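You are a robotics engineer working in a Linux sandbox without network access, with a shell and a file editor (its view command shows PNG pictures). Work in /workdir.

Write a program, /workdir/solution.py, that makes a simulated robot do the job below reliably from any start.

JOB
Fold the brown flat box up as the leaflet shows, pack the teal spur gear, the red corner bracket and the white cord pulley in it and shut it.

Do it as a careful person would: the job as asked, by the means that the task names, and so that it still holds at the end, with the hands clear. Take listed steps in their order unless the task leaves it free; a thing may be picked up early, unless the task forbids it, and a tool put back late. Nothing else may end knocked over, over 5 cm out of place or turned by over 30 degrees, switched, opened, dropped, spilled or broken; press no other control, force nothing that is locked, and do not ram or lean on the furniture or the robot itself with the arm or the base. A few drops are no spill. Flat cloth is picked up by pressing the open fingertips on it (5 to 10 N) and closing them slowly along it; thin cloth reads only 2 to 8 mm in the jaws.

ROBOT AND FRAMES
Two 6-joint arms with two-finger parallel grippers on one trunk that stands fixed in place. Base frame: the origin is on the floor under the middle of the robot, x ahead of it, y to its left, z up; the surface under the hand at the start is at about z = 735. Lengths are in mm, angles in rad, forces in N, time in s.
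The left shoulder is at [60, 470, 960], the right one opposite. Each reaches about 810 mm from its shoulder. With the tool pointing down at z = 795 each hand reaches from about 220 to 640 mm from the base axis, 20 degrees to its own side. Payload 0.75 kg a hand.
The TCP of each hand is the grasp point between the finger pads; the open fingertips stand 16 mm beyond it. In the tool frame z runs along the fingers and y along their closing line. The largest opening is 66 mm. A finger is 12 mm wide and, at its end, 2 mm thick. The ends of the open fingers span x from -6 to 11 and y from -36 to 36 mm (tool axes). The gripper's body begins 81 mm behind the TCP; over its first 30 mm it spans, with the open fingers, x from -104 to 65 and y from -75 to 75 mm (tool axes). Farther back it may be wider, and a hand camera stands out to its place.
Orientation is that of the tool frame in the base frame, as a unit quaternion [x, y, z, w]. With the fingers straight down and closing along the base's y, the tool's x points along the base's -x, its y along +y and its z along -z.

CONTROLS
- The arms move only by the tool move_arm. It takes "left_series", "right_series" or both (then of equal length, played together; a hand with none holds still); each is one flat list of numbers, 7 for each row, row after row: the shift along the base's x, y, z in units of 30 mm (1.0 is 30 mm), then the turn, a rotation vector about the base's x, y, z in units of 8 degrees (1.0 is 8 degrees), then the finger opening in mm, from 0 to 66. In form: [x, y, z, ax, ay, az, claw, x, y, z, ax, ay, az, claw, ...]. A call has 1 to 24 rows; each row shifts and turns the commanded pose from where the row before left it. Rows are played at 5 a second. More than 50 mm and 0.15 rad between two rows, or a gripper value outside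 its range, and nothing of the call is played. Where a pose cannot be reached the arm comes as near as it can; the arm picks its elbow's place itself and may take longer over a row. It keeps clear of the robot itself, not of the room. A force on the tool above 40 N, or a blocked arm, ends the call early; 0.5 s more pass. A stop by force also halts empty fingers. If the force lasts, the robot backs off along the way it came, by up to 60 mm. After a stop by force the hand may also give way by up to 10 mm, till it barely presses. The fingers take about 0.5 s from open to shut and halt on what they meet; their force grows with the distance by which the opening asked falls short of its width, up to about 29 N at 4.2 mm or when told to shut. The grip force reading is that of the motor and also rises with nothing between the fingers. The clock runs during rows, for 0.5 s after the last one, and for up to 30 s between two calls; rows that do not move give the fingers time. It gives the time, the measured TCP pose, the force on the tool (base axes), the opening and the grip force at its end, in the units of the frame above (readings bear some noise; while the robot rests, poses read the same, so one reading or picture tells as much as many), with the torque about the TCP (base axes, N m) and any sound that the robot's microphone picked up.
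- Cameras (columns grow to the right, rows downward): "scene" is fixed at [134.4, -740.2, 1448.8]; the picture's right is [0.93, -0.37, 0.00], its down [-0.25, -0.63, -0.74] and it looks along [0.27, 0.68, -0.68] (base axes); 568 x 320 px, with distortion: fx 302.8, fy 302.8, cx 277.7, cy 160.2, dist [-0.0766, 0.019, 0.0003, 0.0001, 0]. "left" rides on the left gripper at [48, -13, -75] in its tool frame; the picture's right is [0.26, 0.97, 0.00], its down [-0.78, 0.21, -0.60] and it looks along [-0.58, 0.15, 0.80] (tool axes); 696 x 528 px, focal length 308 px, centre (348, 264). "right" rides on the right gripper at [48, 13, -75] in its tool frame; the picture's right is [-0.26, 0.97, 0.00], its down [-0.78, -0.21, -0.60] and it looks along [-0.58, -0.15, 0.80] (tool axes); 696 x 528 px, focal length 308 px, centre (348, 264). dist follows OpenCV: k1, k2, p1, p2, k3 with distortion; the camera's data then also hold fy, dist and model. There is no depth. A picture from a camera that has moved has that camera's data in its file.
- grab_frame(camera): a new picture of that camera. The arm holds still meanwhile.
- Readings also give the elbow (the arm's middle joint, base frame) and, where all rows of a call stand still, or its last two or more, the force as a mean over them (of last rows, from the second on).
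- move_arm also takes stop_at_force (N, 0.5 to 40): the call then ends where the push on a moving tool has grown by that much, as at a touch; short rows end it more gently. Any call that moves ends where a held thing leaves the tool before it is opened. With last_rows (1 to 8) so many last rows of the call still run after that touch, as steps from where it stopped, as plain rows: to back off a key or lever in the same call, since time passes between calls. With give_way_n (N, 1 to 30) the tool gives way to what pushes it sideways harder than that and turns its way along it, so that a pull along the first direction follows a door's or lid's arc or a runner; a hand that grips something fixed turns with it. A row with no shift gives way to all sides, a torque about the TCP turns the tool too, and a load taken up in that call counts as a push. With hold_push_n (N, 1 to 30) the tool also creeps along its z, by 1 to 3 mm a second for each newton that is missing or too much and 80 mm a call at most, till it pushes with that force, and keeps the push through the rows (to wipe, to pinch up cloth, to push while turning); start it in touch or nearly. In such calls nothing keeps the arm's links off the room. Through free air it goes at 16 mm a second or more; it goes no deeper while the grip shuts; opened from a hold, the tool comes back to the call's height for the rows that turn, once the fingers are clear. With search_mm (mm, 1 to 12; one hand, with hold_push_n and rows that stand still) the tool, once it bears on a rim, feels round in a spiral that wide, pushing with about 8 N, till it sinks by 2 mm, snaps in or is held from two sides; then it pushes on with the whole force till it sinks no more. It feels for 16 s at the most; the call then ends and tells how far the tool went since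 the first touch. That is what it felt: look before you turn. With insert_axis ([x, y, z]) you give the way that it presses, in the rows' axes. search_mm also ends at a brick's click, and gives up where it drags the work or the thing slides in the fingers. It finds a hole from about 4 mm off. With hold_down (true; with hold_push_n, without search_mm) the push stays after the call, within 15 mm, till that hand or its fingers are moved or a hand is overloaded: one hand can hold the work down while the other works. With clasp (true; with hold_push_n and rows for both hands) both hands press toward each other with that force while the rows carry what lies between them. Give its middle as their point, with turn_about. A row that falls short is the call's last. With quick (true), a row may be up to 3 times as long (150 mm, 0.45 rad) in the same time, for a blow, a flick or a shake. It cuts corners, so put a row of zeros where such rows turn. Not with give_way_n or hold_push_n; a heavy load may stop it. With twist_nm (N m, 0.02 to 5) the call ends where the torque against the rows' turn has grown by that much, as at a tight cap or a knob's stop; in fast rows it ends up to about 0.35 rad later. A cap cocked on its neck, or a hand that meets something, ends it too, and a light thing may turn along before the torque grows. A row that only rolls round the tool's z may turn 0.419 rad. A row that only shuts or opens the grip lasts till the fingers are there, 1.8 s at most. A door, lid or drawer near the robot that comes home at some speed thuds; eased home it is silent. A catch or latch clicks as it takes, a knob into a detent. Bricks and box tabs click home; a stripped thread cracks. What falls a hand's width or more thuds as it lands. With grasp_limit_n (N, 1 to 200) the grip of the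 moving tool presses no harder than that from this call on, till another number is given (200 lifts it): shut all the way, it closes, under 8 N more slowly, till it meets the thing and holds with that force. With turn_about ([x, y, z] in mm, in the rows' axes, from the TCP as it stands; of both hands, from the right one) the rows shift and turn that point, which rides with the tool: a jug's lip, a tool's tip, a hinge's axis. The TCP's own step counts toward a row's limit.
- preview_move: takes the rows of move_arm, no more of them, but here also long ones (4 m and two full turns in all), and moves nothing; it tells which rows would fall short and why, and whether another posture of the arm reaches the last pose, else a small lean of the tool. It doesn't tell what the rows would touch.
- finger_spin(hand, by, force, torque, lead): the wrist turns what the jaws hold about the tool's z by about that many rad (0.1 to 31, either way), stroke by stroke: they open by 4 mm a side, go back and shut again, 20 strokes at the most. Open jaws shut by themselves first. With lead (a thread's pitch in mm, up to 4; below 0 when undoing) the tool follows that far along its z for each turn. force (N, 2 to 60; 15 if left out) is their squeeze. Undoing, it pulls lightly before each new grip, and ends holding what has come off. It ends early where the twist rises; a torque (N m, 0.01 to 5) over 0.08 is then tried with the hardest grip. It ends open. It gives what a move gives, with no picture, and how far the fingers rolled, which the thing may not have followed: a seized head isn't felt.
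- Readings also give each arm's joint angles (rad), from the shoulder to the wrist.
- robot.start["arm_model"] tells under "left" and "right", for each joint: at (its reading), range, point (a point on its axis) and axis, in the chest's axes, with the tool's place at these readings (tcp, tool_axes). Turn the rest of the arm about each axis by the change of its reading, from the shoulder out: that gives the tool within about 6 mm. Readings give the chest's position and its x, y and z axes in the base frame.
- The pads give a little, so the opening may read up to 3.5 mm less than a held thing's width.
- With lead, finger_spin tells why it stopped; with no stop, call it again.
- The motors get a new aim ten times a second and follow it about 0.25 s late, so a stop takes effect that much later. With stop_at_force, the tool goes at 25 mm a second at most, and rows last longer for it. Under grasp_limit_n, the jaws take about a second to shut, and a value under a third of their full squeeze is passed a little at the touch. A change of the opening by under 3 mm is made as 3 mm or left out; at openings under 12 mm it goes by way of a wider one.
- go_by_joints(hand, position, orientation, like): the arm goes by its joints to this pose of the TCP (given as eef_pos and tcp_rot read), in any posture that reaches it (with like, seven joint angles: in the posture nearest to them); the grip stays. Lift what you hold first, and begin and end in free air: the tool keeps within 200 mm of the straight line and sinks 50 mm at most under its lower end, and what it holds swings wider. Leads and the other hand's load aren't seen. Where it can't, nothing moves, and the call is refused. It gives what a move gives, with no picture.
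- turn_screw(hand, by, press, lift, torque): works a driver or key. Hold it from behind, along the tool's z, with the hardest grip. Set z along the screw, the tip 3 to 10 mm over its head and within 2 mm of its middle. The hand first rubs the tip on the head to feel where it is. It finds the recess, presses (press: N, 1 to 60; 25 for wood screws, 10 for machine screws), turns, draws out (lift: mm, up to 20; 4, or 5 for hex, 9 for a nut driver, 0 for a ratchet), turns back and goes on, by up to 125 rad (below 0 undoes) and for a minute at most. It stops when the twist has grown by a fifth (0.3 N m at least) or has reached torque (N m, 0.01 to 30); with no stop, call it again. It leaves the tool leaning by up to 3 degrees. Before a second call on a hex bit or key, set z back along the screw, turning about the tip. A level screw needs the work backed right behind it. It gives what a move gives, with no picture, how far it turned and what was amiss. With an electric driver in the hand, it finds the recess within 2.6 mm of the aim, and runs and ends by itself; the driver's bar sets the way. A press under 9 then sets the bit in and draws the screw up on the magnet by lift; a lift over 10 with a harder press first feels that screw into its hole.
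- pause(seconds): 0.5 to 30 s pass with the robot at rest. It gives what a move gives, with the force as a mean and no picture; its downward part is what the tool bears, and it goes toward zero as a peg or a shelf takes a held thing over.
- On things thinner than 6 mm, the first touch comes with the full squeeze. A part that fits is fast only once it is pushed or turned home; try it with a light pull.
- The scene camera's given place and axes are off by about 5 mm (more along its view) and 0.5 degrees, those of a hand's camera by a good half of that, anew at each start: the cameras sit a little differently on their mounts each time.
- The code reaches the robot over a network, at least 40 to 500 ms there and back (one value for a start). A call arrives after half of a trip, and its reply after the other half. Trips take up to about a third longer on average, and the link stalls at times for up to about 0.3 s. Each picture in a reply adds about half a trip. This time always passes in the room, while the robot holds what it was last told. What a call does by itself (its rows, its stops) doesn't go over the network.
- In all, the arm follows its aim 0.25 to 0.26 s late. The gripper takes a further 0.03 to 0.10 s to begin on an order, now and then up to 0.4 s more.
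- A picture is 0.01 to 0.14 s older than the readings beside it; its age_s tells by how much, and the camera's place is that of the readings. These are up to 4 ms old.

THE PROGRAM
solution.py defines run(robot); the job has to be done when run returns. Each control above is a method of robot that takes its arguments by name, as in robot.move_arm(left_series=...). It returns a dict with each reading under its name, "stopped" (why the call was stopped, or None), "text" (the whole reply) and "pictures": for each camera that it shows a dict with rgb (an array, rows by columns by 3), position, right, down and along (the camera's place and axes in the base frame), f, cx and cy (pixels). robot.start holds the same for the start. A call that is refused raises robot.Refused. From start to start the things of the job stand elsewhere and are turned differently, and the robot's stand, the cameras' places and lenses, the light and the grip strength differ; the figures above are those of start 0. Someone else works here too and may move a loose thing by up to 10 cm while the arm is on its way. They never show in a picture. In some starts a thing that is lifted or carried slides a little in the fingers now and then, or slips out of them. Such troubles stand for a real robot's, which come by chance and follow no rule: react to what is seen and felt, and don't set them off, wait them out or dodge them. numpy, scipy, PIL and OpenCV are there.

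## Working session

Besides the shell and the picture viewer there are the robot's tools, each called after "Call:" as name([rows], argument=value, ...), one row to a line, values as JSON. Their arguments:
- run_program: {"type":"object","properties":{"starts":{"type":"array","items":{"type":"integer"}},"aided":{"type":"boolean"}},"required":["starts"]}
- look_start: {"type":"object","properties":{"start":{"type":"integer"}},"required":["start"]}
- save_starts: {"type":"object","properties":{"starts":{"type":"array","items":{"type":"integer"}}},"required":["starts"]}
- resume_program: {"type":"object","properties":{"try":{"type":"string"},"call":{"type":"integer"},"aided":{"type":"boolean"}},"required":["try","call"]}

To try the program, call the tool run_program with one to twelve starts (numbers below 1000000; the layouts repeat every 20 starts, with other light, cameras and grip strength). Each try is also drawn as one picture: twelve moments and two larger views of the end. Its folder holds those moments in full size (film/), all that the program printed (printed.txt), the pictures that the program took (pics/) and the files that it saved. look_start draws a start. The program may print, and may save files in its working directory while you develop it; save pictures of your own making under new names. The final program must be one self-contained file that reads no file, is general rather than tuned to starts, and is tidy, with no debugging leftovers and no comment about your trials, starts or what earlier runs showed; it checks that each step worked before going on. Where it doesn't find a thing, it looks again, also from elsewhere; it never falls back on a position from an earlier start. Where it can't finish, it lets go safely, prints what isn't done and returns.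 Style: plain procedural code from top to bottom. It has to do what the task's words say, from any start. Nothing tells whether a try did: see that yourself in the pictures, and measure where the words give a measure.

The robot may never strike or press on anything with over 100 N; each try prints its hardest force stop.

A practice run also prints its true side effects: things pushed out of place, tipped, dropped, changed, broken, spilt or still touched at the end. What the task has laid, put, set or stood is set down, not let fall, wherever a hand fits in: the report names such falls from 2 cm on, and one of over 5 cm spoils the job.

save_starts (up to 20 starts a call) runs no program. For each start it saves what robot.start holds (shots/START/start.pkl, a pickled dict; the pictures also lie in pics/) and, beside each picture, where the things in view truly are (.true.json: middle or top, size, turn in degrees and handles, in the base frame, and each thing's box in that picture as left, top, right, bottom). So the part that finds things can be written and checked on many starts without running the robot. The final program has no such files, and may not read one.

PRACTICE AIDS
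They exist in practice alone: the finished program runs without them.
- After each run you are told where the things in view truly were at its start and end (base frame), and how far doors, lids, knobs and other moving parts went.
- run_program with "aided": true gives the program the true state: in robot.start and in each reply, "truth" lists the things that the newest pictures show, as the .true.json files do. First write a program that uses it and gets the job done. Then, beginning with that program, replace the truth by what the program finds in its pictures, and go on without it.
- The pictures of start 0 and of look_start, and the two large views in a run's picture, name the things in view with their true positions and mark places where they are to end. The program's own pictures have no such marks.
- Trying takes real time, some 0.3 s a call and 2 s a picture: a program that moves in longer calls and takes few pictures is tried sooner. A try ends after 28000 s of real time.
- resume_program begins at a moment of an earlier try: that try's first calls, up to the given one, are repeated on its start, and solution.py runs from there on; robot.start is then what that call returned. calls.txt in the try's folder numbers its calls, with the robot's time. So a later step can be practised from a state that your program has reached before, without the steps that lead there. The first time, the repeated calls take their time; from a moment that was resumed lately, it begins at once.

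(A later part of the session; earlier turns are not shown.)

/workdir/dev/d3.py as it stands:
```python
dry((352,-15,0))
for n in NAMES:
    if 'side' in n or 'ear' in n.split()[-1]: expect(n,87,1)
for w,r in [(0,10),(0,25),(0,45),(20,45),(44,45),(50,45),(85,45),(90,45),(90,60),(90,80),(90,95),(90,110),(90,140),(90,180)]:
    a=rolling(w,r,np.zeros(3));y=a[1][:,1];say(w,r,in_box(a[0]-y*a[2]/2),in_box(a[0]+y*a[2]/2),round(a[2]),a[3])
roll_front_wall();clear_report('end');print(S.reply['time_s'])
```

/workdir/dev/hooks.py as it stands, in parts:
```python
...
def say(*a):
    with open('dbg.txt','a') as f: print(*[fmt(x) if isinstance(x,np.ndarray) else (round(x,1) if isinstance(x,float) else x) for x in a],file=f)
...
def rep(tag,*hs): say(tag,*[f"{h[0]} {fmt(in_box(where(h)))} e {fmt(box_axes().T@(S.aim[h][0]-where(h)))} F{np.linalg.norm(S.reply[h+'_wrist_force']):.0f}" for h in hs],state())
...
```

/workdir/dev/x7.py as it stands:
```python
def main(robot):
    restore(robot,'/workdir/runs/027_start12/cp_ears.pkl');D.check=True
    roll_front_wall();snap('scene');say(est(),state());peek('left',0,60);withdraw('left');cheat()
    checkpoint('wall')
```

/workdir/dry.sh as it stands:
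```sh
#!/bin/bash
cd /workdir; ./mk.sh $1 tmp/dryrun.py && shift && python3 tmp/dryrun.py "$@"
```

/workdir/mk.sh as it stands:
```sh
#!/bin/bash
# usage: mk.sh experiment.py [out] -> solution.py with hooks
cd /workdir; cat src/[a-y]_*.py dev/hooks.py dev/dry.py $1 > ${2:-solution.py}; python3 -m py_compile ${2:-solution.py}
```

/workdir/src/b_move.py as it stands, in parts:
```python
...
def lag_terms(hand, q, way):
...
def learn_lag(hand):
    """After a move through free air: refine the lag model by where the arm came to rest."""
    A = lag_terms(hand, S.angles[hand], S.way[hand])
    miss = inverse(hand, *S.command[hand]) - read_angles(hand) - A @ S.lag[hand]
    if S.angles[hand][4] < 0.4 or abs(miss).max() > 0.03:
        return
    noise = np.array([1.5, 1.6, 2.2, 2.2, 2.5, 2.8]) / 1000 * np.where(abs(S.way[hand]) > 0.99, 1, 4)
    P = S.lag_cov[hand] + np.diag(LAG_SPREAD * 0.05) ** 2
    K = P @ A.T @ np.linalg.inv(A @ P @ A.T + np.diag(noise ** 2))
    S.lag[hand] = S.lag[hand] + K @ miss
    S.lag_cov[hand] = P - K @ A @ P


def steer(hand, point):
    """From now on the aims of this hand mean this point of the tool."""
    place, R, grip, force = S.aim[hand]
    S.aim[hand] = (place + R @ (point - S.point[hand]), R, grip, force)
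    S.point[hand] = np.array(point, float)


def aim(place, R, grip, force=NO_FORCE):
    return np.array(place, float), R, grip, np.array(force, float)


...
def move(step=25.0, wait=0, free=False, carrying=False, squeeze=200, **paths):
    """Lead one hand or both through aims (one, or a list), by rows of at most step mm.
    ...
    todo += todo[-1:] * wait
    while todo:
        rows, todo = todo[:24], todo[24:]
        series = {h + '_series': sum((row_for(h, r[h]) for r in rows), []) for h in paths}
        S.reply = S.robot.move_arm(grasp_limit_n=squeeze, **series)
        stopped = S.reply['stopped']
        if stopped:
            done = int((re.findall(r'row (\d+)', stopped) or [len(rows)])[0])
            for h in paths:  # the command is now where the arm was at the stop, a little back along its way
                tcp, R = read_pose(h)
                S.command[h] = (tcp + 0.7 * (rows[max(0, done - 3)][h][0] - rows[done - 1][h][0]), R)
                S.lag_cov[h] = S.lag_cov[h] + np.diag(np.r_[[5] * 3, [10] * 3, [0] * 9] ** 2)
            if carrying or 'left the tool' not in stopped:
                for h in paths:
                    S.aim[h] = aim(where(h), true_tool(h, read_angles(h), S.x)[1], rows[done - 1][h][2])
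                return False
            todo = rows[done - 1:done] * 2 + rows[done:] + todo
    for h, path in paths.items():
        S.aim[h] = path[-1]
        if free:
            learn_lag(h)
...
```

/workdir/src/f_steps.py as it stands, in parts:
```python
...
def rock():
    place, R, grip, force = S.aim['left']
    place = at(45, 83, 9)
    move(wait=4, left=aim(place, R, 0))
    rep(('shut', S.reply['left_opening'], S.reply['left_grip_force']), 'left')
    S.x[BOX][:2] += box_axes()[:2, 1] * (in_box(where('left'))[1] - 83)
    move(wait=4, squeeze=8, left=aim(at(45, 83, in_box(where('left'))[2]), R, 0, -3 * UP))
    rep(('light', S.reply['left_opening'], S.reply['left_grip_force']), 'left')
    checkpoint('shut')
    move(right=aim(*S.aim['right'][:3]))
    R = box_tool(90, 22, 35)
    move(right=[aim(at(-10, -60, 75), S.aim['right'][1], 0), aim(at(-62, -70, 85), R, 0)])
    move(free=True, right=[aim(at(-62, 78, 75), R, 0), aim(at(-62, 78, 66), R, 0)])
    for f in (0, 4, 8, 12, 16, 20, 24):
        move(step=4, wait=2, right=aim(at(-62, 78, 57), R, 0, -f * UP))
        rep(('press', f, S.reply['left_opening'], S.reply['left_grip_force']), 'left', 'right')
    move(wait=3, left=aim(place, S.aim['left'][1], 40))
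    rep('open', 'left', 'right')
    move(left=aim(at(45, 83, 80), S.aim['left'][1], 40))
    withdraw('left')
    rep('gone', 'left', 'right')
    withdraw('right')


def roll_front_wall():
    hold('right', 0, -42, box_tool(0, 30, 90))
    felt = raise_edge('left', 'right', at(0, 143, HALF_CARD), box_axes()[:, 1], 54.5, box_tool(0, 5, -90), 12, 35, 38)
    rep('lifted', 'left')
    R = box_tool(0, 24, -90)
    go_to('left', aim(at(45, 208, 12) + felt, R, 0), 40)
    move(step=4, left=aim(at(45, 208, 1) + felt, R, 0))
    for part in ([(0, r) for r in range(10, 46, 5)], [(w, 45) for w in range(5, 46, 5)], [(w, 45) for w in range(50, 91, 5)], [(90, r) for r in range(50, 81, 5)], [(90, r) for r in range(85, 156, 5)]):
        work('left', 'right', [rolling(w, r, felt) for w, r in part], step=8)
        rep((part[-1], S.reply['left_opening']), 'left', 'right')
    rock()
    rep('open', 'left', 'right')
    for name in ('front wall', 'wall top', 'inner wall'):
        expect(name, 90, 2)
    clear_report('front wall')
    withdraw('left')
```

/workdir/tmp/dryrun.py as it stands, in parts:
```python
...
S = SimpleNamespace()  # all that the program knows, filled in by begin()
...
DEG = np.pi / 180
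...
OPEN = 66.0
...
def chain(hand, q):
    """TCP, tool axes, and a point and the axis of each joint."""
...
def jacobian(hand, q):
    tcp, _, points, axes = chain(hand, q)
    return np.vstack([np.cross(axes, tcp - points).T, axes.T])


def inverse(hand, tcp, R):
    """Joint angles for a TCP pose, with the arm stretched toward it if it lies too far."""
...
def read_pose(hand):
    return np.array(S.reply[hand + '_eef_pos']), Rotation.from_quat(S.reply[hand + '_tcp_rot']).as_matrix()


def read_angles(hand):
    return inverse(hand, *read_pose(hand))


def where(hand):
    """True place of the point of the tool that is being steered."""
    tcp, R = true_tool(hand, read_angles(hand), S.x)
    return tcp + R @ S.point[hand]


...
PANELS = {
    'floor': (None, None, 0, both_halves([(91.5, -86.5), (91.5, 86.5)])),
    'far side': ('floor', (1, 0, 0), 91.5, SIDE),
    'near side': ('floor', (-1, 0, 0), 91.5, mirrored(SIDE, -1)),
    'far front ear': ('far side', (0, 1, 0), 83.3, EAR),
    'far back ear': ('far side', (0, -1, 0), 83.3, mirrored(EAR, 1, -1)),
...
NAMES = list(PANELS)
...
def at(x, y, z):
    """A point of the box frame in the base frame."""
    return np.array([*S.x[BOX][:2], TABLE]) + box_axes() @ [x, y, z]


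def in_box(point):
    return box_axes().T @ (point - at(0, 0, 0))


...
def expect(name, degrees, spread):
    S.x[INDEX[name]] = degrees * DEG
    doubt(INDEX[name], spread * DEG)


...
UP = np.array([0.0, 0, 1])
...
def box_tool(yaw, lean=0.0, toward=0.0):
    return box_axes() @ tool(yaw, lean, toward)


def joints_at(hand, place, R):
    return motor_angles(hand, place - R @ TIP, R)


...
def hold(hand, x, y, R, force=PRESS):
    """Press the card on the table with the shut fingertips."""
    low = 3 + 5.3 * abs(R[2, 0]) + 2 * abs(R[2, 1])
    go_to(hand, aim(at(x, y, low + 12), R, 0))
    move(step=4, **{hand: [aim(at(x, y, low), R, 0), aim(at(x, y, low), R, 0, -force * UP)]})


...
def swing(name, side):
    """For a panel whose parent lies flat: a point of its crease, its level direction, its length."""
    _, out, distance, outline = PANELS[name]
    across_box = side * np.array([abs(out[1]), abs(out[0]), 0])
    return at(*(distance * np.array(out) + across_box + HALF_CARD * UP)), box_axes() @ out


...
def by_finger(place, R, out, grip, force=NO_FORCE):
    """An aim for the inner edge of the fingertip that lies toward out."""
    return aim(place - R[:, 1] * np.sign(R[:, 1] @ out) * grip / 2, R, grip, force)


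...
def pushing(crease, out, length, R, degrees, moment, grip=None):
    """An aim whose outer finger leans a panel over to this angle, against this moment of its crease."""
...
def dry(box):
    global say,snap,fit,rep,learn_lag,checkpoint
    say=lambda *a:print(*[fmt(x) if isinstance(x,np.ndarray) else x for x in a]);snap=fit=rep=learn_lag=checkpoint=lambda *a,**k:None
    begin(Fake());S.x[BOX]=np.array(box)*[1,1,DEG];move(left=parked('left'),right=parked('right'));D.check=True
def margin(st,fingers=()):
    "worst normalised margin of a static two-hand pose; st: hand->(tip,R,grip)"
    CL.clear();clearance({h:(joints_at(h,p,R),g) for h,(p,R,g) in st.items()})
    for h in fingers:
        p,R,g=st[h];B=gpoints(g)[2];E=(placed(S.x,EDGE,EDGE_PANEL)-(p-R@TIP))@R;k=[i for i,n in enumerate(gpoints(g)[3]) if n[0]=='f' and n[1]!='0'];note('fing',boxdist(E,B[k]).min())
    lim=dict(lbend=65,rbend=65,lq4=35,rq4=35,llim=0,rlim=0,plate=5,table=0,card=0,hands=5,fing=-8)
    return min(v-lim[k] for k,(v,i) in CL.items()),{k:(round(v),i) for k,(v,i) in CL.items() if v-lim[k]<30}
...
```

```bash
cd /workdir; cat $(ls -d runs/* | tail -1)/dbg.txt | tail -24
```

```text
((45, 45), 0.0) l 47.7,130.2,84.8 e -2.7,-0.9,-1.8 F11 r 2.2,-41.8,4.5 e -2.2,-0.2,-0.5 F31 T[363,-13,-2 FS86 NS85 FFE87 FBE87 NFE87 NBE87 FW37 WT41 IW17]
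((90, 45), 0.0) l 42.8,55.7,87.1 e 2.2,4.2,1.0 F10 r 2.2,-41.7,4.5 e -2.2,-0.3,-0.5 F31 T[363,-13,-2 FS86 NS85 FFE90 FBE87 NFE91 NBE87 FW90 WT36 IW14]
((90, 80), 62.8) l 40.3,68.5,52.1 e 4.7,5.9,2.3 F11 r 2.3,-41.7,4.5 e -2.3,-0.3,-0.5 F31 T[363,-13,-2 FS86 NS86 FFE92 FBE87 NFE94 NBE87 FW89 WT65 IW18]
  ! 14 stopped in row 15 (left hand): the held thing left the tool; the commanded pose is now the measured one stopped in row 15 (left hand): the held thing left the tool; the commanded pose is now the measured one
((90, 155), 29.4) l 45.8,74.3,6.9 e -0.8,-0.9,6.7 F8 r 2.7,-41.1,4.6 e -2.7,-0.9,-0.6 F34 T[363,-13,-2 FS90 NS90 FFE91 FBE87 NFE91 NBE87 FW90 WT98 IW59]
('shut', 8.4, 19.8) l 47.7,84.7,8.0 e -2.7,-1.7,1.0 F15 T[365,-12,-2 FS90 NS89 FFE90 FBE87 NFE90 NBE87 FW90 WT71 IW109]
('light', 8.4, 19.4) l 47.9,83.1,8.0 e -2.9,-0.1,-0.0 F16 T[365,-12,-2 FS90 NS89 FFE90 FBE87 NFE90 NBE87 FW90 WT71 IW109]
== checkpoint shut call 17
('press', 0, 8.4, 19.5) l 51.7,85.2,10.7 e -6.7,-2.2,-2.7 F9 r -58.5,80.7,59.0 e -3.5,-2.7,-2.0 F13 T[369,-10,-3 tilt1 FS90 NS89 FFE90 FBE87 NFE90 NBE87 FW90 WT71 IW109]
('press', 4, 8.4, 19.7) l 52.6,85.9,11.0 e -7.6,-2.9,-3.0 F9 r -57.4,82.1,59.1 e -4.6,-4.1,-2.1 F9 T[370,-10,-3 tilt2 FS90 NS89 FFE90 FBE87 NFE90 NBE87 FW90 WT72 IW108 BW-2]
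('press', 8, 8.4, 19.8) l 52.7,86.1,11.1 e -7.7,-3.1,-3.1 F10 r -57.3,82.2,58.9 e -4.7,-4.2,-1.9 F15 T[370,-9,-3 tilt2 FS90 NS89 FFE90 FBE87 NFE90 NBE87 FW90 WT74 IW106 BW-2]
('press', 12, 8.4, 19.5) l 52.7,86.2,11.2 e -7.7,-3.2,-3.2 F8 r -57.2,82.3,58.8 e -4.8,-4.3,-1.8 F17 T[370,-9,-3 tilt2 FS90 NS89 FFE90 FBE87 NFE90 NBE87 FW90 WT75 IW106 BW-2]
('press', 16, 8.4, 19.5) l 52.6,86.3,11.2 e -7.6,-3.3,-3.2 F8 r -57.1,81.8,58.5 e -4.9,-3.8,-1.5 F23 T[370,-9,-3 tilt2 FS90 NS89 FFE90 FBE87 NFE90 NBE87 FW90 WT77 IW104]
  ! 26 None heard: click, click
('press', 20, 8.4, 19.5) l 52.6,86.4,11.2 e -7.6,-3.4,-3.2 F9 r -57.3,81.1,58.0 e -4.7,-3.1,-1.0 F28 T[370,-9,-3 tilt1 FS90 NS89 FFE90 FBE87 NFE90 NBE87 FW90 WT80 IW100]
('press', 24, 8.4, 19.6) l 52.6,86.5,11.2 e -7.6,-3.5,-3.2 F8 r -57.3,81.4,57.9 e -4.7,-3.4,-0.9 F31 T[370,-9,-3 tilt1 FS90 NS89 FFE90 FBE87 NFE90 NBE87 FW90 WT81 IW99]
open l 54.7,78.8,19.9 e -9.7,2.5,-10.9 F7 r -56.6,80.5,55.8 e -5.4,-2.5,1.2 F29 T[369,-9,-2 FS90 NS90 FFE90 FBE87 NFE90 NBE87 FW90 WT94 IW85]
gone l -100.1,321.6,233.3 e -6.7,2.5,-8.3 F7 r -56.6,80.6,55.7 e -5.4,-2.6,1.3 F30 T[369,-9,-2 FS90 NS90 FFE90 FBE87 NFE90 NBE87 FW90 WT95 IW85]
open l -101.1,322.4,233.0 e -5.7,1.7,-8.0 F5 r -80.9,-289.4,228.4 e -4.3,-6.1,-3.4 F6 T[369,-9,-2 FS90? NS90? FFE90? FBE87 NFE90 NBE87 FW90 WT95 IW85]
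CL front wall hands=3(rrail/cam)
E[365.5,-17.6,-2.0 FS86 NS85 FFE87 FBE87 NFE87 NBE87 FW90 WT90 IW90] T[369,-9,-2 FS90? NS90? FFE90? FBE87 NFE90 NBE87 FW90 WT95 IW85]
peek 1 T[369,-9,-2 FS90 NS90 FFE90 FBE87 NFE90? NBE87 FW90 WT95 IW85]
== checkpoint wall call 40
real 89 calls 40
```

```bash
cd /workdir
python3 - <<'E'
p='src/b_move.py';s=open(p).read()
a=s.index("            for h in paths:  # the command");b=s.index("            if carrying or")
s=s[:a]+"""            for h in paths:
                take_over(h)
"""+s[b:]
s=s.replace('''def steer(''','''def take_over(hand):
    """After a stop the command is the one that bears the arm's weight where it stands."""
    q = read_angles(hand)
    S.way[hand], S.angles[hand] = np.zeros(6), q
    S.command[hand] = chain(hand, q + lag_terms(hand, q, S.way[hand]) @ S.lag[hand])[:2]
    S.lag_cov[hand] = S.lag_cov[hand] + np.diag(np.r_[[5] * 3, [10] * 3, [0] * 9] ** 2)


def steer(''')
s=s.replace("abs(miss).max() > 0.03","abs(miss).max() > 0.08")
open(p,'w').write(s)
p='src/f_steps.py';s=open(p).read()
s=s.replace("""    move(wait=4, squeeze=8, left=aim(at(45, 83, in_box(where('left'))[2]), R, 0, -3 * UP))
""","""    move(wait=1, left=aim(at(45, 81, 9), R, 14))
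    rep(('eased', S.reply['left_opening'], S.reply['left_grip_force']), 'left')
    move(wait=5, squeeze=10, left=aim(at(45, 83, 9), R, 0, -3 * UP))
""")
s=s.replace("""        rep(('press', f, S.reply['left_opening'], S.reply['left_grip_force']), 'left', 'right')
""","""        rep(('press', f, S.reply['left_opening'], S.reply['left_grip_force']), 'left', 'right')
        if 'click' in S.reply['text']:
            say([k for k in S.reply], S.reply.get('heard'))
            break
    move(right=aim(at(-62, 78, 57), R, 0, -3 * UP))
""")
s=s.replace("aim(at(-10, -60, 75), S.aim['right'][1], 0), aim(at(-62, -70, 85), R, 0)","aim(at(-10, -85, 75), S.aim['right'][1], 0), aim(at(-62, -85, 85), R, 0)")
s=s.replace("hold('right', 0, -42,","hold('right', 0, -44,")
open(p,'w').write(s)
E
cat >> dev/hooks.py <<'E'
_learn_lag=learn_lag
def learn_lag(h):
    A=lag_terms(h,S.angles[h],S.way[h]);miss=inverse(h,*S.command[h])-read_angles(h)-A@S.lag[h];d=jacobian(h,S.angles[h])@miss
    if np.linalg.norm(d[:3])>4.5: say('  lag miss',h,d[:3],d[3:]/DEG)
    _learn_lag(h)
_take_over=take_over
def take_over(h):
    _take_over(h);say('  take over',h,S.command[h][0]-read_pose(h)[0])
E
./dry.sh dev/d3.py | tail -3; ./mk.sh dev/x7.py
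```

```text
CL front wall hands=3(rrail/cam)
CL end
90.39999999999996
```

Call:
resume_program(try="runs/027_start12", call=185, aided=true)

```text
start 12: the program ran to its end; ended at 489 s after 40 calls; force stops 0; side effects: none; picture: runs/035_start12/film.png
truly, at the start (base frame, mm): brown flat box middle [406.0, -68.0, 736.0], turned 167.0 degrees; teal spur gear middle [505.0, 209.0, 743.0], turned -57.0 degrees; brown flat box inside top [405.0, -69.0, 738.0], turned 167.0 degrees; red corner bracket middle [608.0, 279.0, 743.0], turned 165.0 degrees; white cord pulley middle [377.0, 234.0, 743.0], turned 77.0 degrees; brown flat box right side middle [291.0, -41.0, 736.0], turned to 0.0 degrees (shut 90.0, open 0.0); brown flat box right front ear middle [316.0, 68.0, 736.0], turned to -0.0 degrees (shut 90.0, open 0.0); brown flat box front wall middle [431.0, 43.0, 736.0], turned to -0.0 degrees (shut 90.0, open 0.0); brown flat box right back ear middle [265.0, -151.0, 736.0], turned to 0.0 degrees (shut 90.0, open 0.0); brown flat box wall top middle [438.0, 72.0, 736.0], turned to -0.0 degrees (shut 90.0, open 0.0); brown flat box back wall middle [380.0, -178.0, 736.0], turned to -0.0 degrees (shut 90.0, open 0.0); brown flat box inner wall middle [444.0, 100.0, 736.0], turned to -0.0 degrees (shut 90.0, open 0.0); brown flat box left side middle [521.0, -94.0, 736.0], turned to 0.0 degrees (shut 90.0, open 0.0); brown flat box left front ear middle [546.0, 15.0, 736.0], turned to -0.0 degrees (shut 90.0, open 0.0); brown flat box left back ear middle [496.0, -204.0, 736.0], turned to 0.0 degrees (shut 90.0, open 0.0); brown flat box right lid wing middle [250.0, -263.0, 736.0], turned to 0.0 degrees (shut 90.0, open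 0.0)
truly, at the end (base frame, mm): brown flat box middle [364.0, -8.0, 737.0], turned 178.0 degrees; teal spur gear middle [505.0, 209.0, 743.0], turned -57.0 degrees; brown flat box inside top [364.0, -10.0, 738.0], turned 178.0 degrees; red corner bracket middle [608.0, 279.0, 743.0], turned 165.0 degrees; white cord pulley middle [377.0, 234.0, 743.0], turned 77.0 degrees; brown flat box right lid wing middle [248.0, -228.0, 737.0], turned to 0.1 degrees (shut 90.0, open 0.0); brown flat box lid flap middle [351.0, -332.0, 737.0], turned to 0.0 degrees (shut 90.0, open 0.0); brown flat box lid middle [355.0, -229.0, 736.0], turned to 0.1 degrees (shut 90.0, open 0.0); brown flat box right back ear middle [298.0, -90.0, 764.0], turned to 87.3 degrees (shut 90.0, open 0.0); brown flat box left lid wing middle [463.0, -237.0, 737.0], turned to 0.1 degrees (shut 90.0, open 0.0); brown flat box back wall middle [360.0, -121.0, 737.0], turned to -0.1 degrees (shut 90.0, open 0.0); brown flat box wall top middle [368.0, 75.0, 790.0], turned to 79.7 degrees (shut 90.0, open 0.0); brown flat box front wall middle [368.0, 79.0, 763.0], turned to 89.6 degrees (shut 90.0, open 0.0); brown flat box left back ear middle [423.0, -95.0, 764.0], turned to 86.8 degrees (shut 90.0, open 0.0); brown flat box inner wall middle [367.0, 72.0, 765.0], turned to 99.4 degrees (shut 90.0, open 0.0); brown flat box right side middle [272.0, -4.0, 763.0], turned to 88.7 degrees (shut 90.0, open 0.0)
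truly, parts that move: brown flat box right side turns from 90 (shut) to 0 (open) degrees: 0 at the start, 0 to 88.7 on the way, 88.7 at the end; brown flat box right front ear turns from 90 (shut) to 0 (open) degrees: -0 at the start, -0 to 94.7 on the way, 89.6 at the end; brown flat box front wall turns from 90 (shut) to 0 (open) degrees: -0 at the start, -0 to 90.6 on the way, 89.6 at the end; brown flat box right back ear turns from 90 (shut) to 0 (open) degrees: 0 at the start, 0 to 87.3 on the way, 87.3 at the end; brown flat box wall top turns from 90 (shut) to 0 (open) degrees: -0 at the start, -0.1 to 80.3 on the way, 79.7 at the end; brown flat box back wall turns from 90 (shut) to 0 (open) degrees: -0 at the start, -1.1 to 0.1 on the way, -0.1 at the end; brown flat box inner wall turns from 90 (shut) to 0 (open) degrees: -0 at the start, -0 to 110.4 on the way, 99.4 at the end; brown flat box left side turns from 90 (shut) to 0 (open) degrees: 0 at the start, 0 to 88.7 on the way, 88.7 at the end
```

```bash
cd /workdir; cat $(ls -d runs/* | tail -1)/dbg.txt | tail -28
```

```text
raised l 2.0,155.4,37.0 e -2.0,-0.1,-1.9 F14 r 1.9,-43.3,4.6 e -1.9,-0.7,-0.6 F33 T[362,-13,-2 FS86 NS85 FFE87 FBE87 NFE87 NBE87 WT19 IW19]
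lifted l 0.6,170.8,40.1 e -0.6,1.8,-0.2 F11 T[362,-13,-2 FS86 NS85 FFE87 FBE87 NFE87 NBE87 WT5 IW5]
((0, 45), 0.0) l 48.3,191.2,28.9 e -3.3,-6.5,-2.6 F14 r 2.5,-43.0,4.8 e -2.5,-1.0,-0.8 F33 T[363,-12,-2 FS86 NS85 FFE87 FBE87 NFE87 NBE87 WT20 IW20]
((45, 45), 0.0) l 48.0,129.6,85.6 e -3.0,-0.3,-2.6 F11 r 2.5,-42.8,4.9 e -2.5,-1.2,-0.9 F30 T[363,-12,-2 FS86 NS85 FFE87 FBE87 NFE87 NBE87 FW40 WT33 IW23]
((90, 45), 0.0) l 44.7,56.8,88.0 e 0.3,3.1,0.2 F11 r 2.5,-42.8,4.9 e -2.5,-1.2,-0.9 F30 T[363,-12,-2 FS86 NS85 FFE91 FBE87 NFE92 NBE87 FW90 WT29 IW19]
((90, 80), 62.0) l 41.2,67.9,53.0 e 3.8,6.5,1.4 F9 r 2.6,-42.7,4.9 e -2.6,-1.3,-0.9 F30 T[363,-12,-2 FS86 NS85 FFE93 FBE87 NFE95 NBE87 FW91 WT57 IW24]
((90, 155), 29.6) l 45.1,74.8,8.8 e -0.1,-1.5,4.8 F8 r 2.7,-42.8,4.9 e -2.7,-1.2,-0.9 F31 T[363,-12,-2 FS88 NS88 FFE92 FBE87 NFE92 NBE87 FW90 WT79 IW79]
('shut', 8.4, 23.8) l 45.4,85.0,7.5 e -0.4,-2.0,1.5 F15 T[363,-12,-2 FS88 NS88 FFE90 FBE87 NFE90 NBE87 FW90 WT70 IW110]
('eased', 14.6, 1.1) l 45.8,81.8,9.0 e -0.8,-0.8,-0.0 F9 T[363,-12,-2 FS88 NS88 FFE90 FBE87 NFE90 NBE87 FW90 WT68 IW106]
('light', 8.6, 11.5) l 45.8,83.3,9.0 e -0.8,-0.3,-0.0 F4 T[363,-12,-2 FS88 NS88 FFE90 FBE87 NFE90 NBE87 FW90 WT70 IW110]
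== checkpoint shut call 17
  lag miss right 0.5,3.7,5.3 0.6,-0.6,0.1
('press', 0, 8.6, 11.7) l 46.6,85.2,10.1 e -1.6,-2.2,-1.1 F1 r -61.7,76.6,57.2 e -0.3,1.4,-0.2 F12 T[364,-10,-2 FS88 NS88 FFE90 FBE87 NFE90 NBE87 FW90 WT70 IW110]
('press', 4, 8.6, 11.5) l 46.9,85.5,10.1 e -1.9,-2.5,-1.1 F1 r -61.2,77.0,57.1 e -0.8,1.0,-0.1 F14 T[364,-10,-2 FS88 NS88 FFE90 FBE87 NFE90 NBE87 FW90 WT70 IW110]
('press', 8, 8.6, 12.1) l 47.0,85.7,10.1 e -2.0,-2.7,-1.1 F1 r -61.1,77.5,56.9 e -0.9,0.5,0.1 F17 T[364,-10,-2 tilt1 FS88 NS88 FFE90 FBE87 NFE90 NBE87 FW90 WT70 IW110]
('press', 12, 8.6, 12.2) l 46.8,85.9,9.9 e -1.8,-2.9,-0.9 F0 r -61.0,77.8,56.7 e -1.0,0.2,0.3 F21 T[364,-9,-2 tilt1 FS88 NS88 FFE90 FBE87 NFE90 NBE87 FW90 WT72 IW108]
('press', 16, 8.6, 12.2) l 46.8,86.0,9.8 e -1.8,-3.0,-0.8 F1 r -60.9,77.7,56.4 e -1.1,0.3,0.6 F22 T[364,-9,-2 tilt1 FS88 NS88 FFE90 FBE87 NFE90 NBE87 FW90 WT74 IW106]
  ! 26 None heard: click, click
('press', 20, 8.6, 11.9) l 46.7,86.1,9.7 e -1.7,-3.1,-0.7 F1 r -60.9,77.5,55.5 e -1.1,0.5,1.5 F26 T[364,-9,-2 FS89 NS89 FFE90 FBE87 NFE90 NBE87 FW90 WT80 IW100]
['stopped', 'text', 'time_s', 'left_eef_pos', 'left_tcp_rot', 'left_wrist_force', 'left_mean force', 'left_ft_torque', 'left_opening', 'left_grip_force', 'left_joint angles', 'left_elbow', 'right_eef_pos', 'right_tcp_rot', 'right_wrist_force', 'right_mean force', 'right_ft_torque', 'right_opening', 'right_grip_force', 'right_joint angles', 'right_elbow', "right joints allow a turn about the tool's z of", 'chest position', 'chest axes', 'heard', 'truth', 'pictures'] click, click
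open l 47.3,81.3,10.0 e -2.3,-0.4,-1.0 F12 r -60.8,78.7,55.6 e -1.2,-0.7,1.4 F8 T[364,-8,-2 FS89 NS89 FFE90 FBE87 NFE90 NBE87 FW90 WT80 IW99]
gone l -107.1,323.3,226.0 e 0.3,0.4,-1.0 F7 r -60.6,78.8,55.6 e -1.4,-0.8,1.4 F8 T[364,-8,-2 FS89 NS89 FFE90 FBE87 NFE90 NBE87 FW90 WT80 IW99]
open l -107.7,323.8,225.6 e 0.8,-0.1,-0.6 F5 r -84.7,-295.1,225.3 e -0.5,-0.8,-0.3 F8 T[364,-8,-2 FS89? NS89? FFE90? FBE87 NFE90 NBE87 FW90 WT80 IW99]
CL front wall hands=3(rrail/cam)
E[365.5,-17.3,-2.0 FS86 NS85 FFE87 FBE87 NFE87 NBE87 FW90 WT90 IW90] T[364,-8,-2 FS89? NS89? FFE90? FBE87 NFE90 NBE87 FW90 WT80 IW99]
peek 1 T[364,-8,-2 FS89 NS89 FFE90 FBE87 NFE90? NBE87 FW90 WT80 IW99]
== checkpoint wall call 40
real 83 calls 40
```

```bash
cd /workdir
tail -1 runs/035_start12/calls.txt
cat > dev/d5.py <<'E'
import sys,itertools
dry((385,60,float(sys.argv[1])))
for n in NAMES:
    if 'side' in n or 'ear' in n.split()[-1] or n in('front wall','wall top','inner wall'): expect(n,90,1)
def keyposes(name,lift,push,length,yaw):
    c,out=swing(name,lift);R=box_tool(yaw,5,np.arctan2(*-np.array(PANELS[name][1])[1::-1])/DEG)
    P=[by_finger(c+length*out,R,out,OPEN)];c=swing(name,push)[0]
    P+=[pushing(c,out,length,R,60,0)]+[pushing(c,out,length,box_tool(yaw),a,0) for a in (120,170)]
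    return [p[:3] for p in P]
for name,lift,push,length,yaws,spots in (('far wing',-208,-262,46,(90,-90),[(-45,-190),(-20,-190),(0,-190)]),('near wing',-208,-262,46,(90,-90),[(45,-190),(20,-190),(0,-190)]),('flap',0,0,43.7,(0,180),[(0,-190),(0,-175)])):
  res=[]
  for wy in yaws:
    K=keyposes(name,lift,push,length,wy)
    for (hx,hy),yaw,lean,tw in itertools.product(spots,(-135,-90,-45,0,45,90),(28,36),(-120,-90,-60)):
        H=(at(hx,hy,5),box_tool(yaw,lean,tw),0)
        if joints_at('left',*H[:2])[2]<0.85: continue
        m=min((margin({'left':H,'right':k}) for k in K),key=lambda m:m[0])
        res.append((round(m[0]),wy,hx,hy,yaw,lean,tw,m[1]))
  print(name)
  for r in sorted(res,key=lambda r:-r[0])[:6]: print(r)
E
time ./dry.sh dev/d5.py 0
```

```text
225 488.6 s move_arm
far wing
(10, 90, -45, -190, -135, 28, -60, {'lbend': (75, ''), 'llim': (13, ''), 'card': (14, 'lrail/NS'), 'rbend': (87, ''), 'rlim': (23, '')})
(10, -90, -45, -190, -135, 28, -60, {'lbend': (75, ''), 'llim': (13, ''), 'card': (14, 'lrail/NS'), 'rbend': (90, ''), 'rlim': (25, '')})
(8, -90, -45, -190, -90, 28, -60, {'lbend': (74, ''), 'llim': (13, ''), 'card': (13, 'lcam/NS'), 'hands': (13, 'rrail/d405')})
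(7, 90, -45, -190, 45, 28, -60, {'lbend': (77, ''), 'lq4': (64, ''), 'llim': (14, ''), 'card': (7, 'lrail/NS'), 'rbend': (87, ''), 'rlim': (23, ''), 'hands': (35, 'lrail/rail')})
(7, -90, -45, -190, 45, 28, -60, {'lbend': (77, ''), 'lq4': (64, ''), 'llim': (14, ''), 'card': (7, 'lrail/NS'), 'rbend': (90, ''), 'rlim': (25, '')})
(5, 90, -45, -190, -90, 28, -60, {'lbend': (74, ''), 'llim': (13, ''), 'card': (13, 'lcam/NS'), 'hands': (10, 'lrail/d405')})
near wing
(-9, -90, 20, -190, 90, 36, -60, {'lbend': (74, ''), 'lq4': (49, ''), 'llim': (9, ''), 'plate': (27, 'rrail'), 'table': (20, 'ld405'), 'card': (7, 'ld405/NBE'), 'rq4': (61, ''), 'hands': (-4, 'rrail/cam')})
(-12, -90, 20, -190, 0, 36, -60, {'lbend': (70, ''), 'lq4': (51, ''), 'llim': (8, ''), 'card': (11, 'lrail/NBE'), 'hands': (-7, 'lrail/cam')})
(-12, -90, 20, -190, 45, 36, -60, {'lbend': (72, ''), 'lq4': (50, ''), 'llim': (9, ''), 'plate': (27, 'rrail'), 'card': (-3, 'lrail/NBE'), 'rq4': (61, ''), 'hands': (-7, 'lcam/f31')})
(-14, -90, 0, -190, 45, 36, -60, {'lbend': (81, ''), 'lq4': (45, ''), 'llim': (13, ''), 'plate': (27, 'rrail'), 'card': (-6, 'lrail/NBE'), 'rq4': (61, ''), 'hands': (-9, 'lcam/f31')})
(-15, -90, 20, -190, -45, 36, -60, {'lbend': (69, ''), 'lq4': (52, ''), 'llim': (8, ''), 'plate': (27, 'rrail'), 'card': (7, 'lcam/NBE'), 'rq4': (61, ''), 'hands': (-10, 'lrail/rail')})
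(-15, -90, 0, -190, 90, 36, -60, {'lbend': (82, ''), 'lq4': (44, ''), 'llim': (14, ''), 'plate': (27, 'rrail'), 'table': (20, 'ld405'), 'card': (-4, 'ld405/NBE'), 'rq4': (61, ''), 'hands': (-10, 'rf31/cam')})
flap
(2, 0, 0, -175, 90, 36, -90, {'lbend': (77, ''), 'llim': (11, ''), 'table': (19, 'ld405'), 'card': (15, 'ld405/FBE'), 'hands': (7, 'lcam/rail')})
(2, 180, 0, -175, 90, 36, -90, {'lbend': (77, ''), 'llim': (11, ''), 'table': (19, 'ld405'), 'card': (15, 'ld405/FBE'), 'hands': (7, 'lcam/rail')})
(-1, 0, 0, -175, -135, 36, -90, {'lbend': (75, ''), 'llim': (11, ''), 'card': (-1, 'lcam/FBE'), 'rq4': (62, '')})
(-1, 0, 0, -175, -45, 36, -90, {'lbend': (72, ''), 'llim': (9, ''), 'card': (-1, 'lcam/NBE'), 'rq4': (62, '')})
(-1, 0, 0, -175, 45, 36, -90, {'lbend': (75, ''), 'llim': (10, ''), 'table': (28, 'ld405'), 'card': (-1, 'ld405/FS'), 'rq4': (62, '')})
(-1, 180, 0, -175, -135, 36, -90, {'lbend': (75, ''), 'llim': (11, ''), 'card': (-1, 'lcam/FBE'), 'rq4': (60, '')})
real	0m2.952s
user	0m2.932s
sys	0m0.104s
```

```bash
cd /workdir && ls src dev && wc -l src/*.py
```

```text
dev:
base0.py
base1.py
base2.py
base3.py
cal10.py
calib_off.py
d1.py
d2.py
d3.py
d4.py
d5.py
dry.py
e1.py
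e2.py
e3.py
e4.py
e5.py
e6.py
e7.py
e8.py
e9.py
flatfit.py
hooks.py
kin.py
lay.py
ortho.py
sheet.py
x1.py
x2.py
x3.py
x4.py
x5.py
x6.py
x7.py

src:
a_arm.py
b_move.py
c_see.py
d_cal.py
e_fold.py
f_steps.py
  130 src/a_arm.py
  104 src/b_move.py
  317 src/c_see.py
   55 src/d_cal.py
  203 src/e_fold.py
   95 src/f_steps.py
  904 total
```

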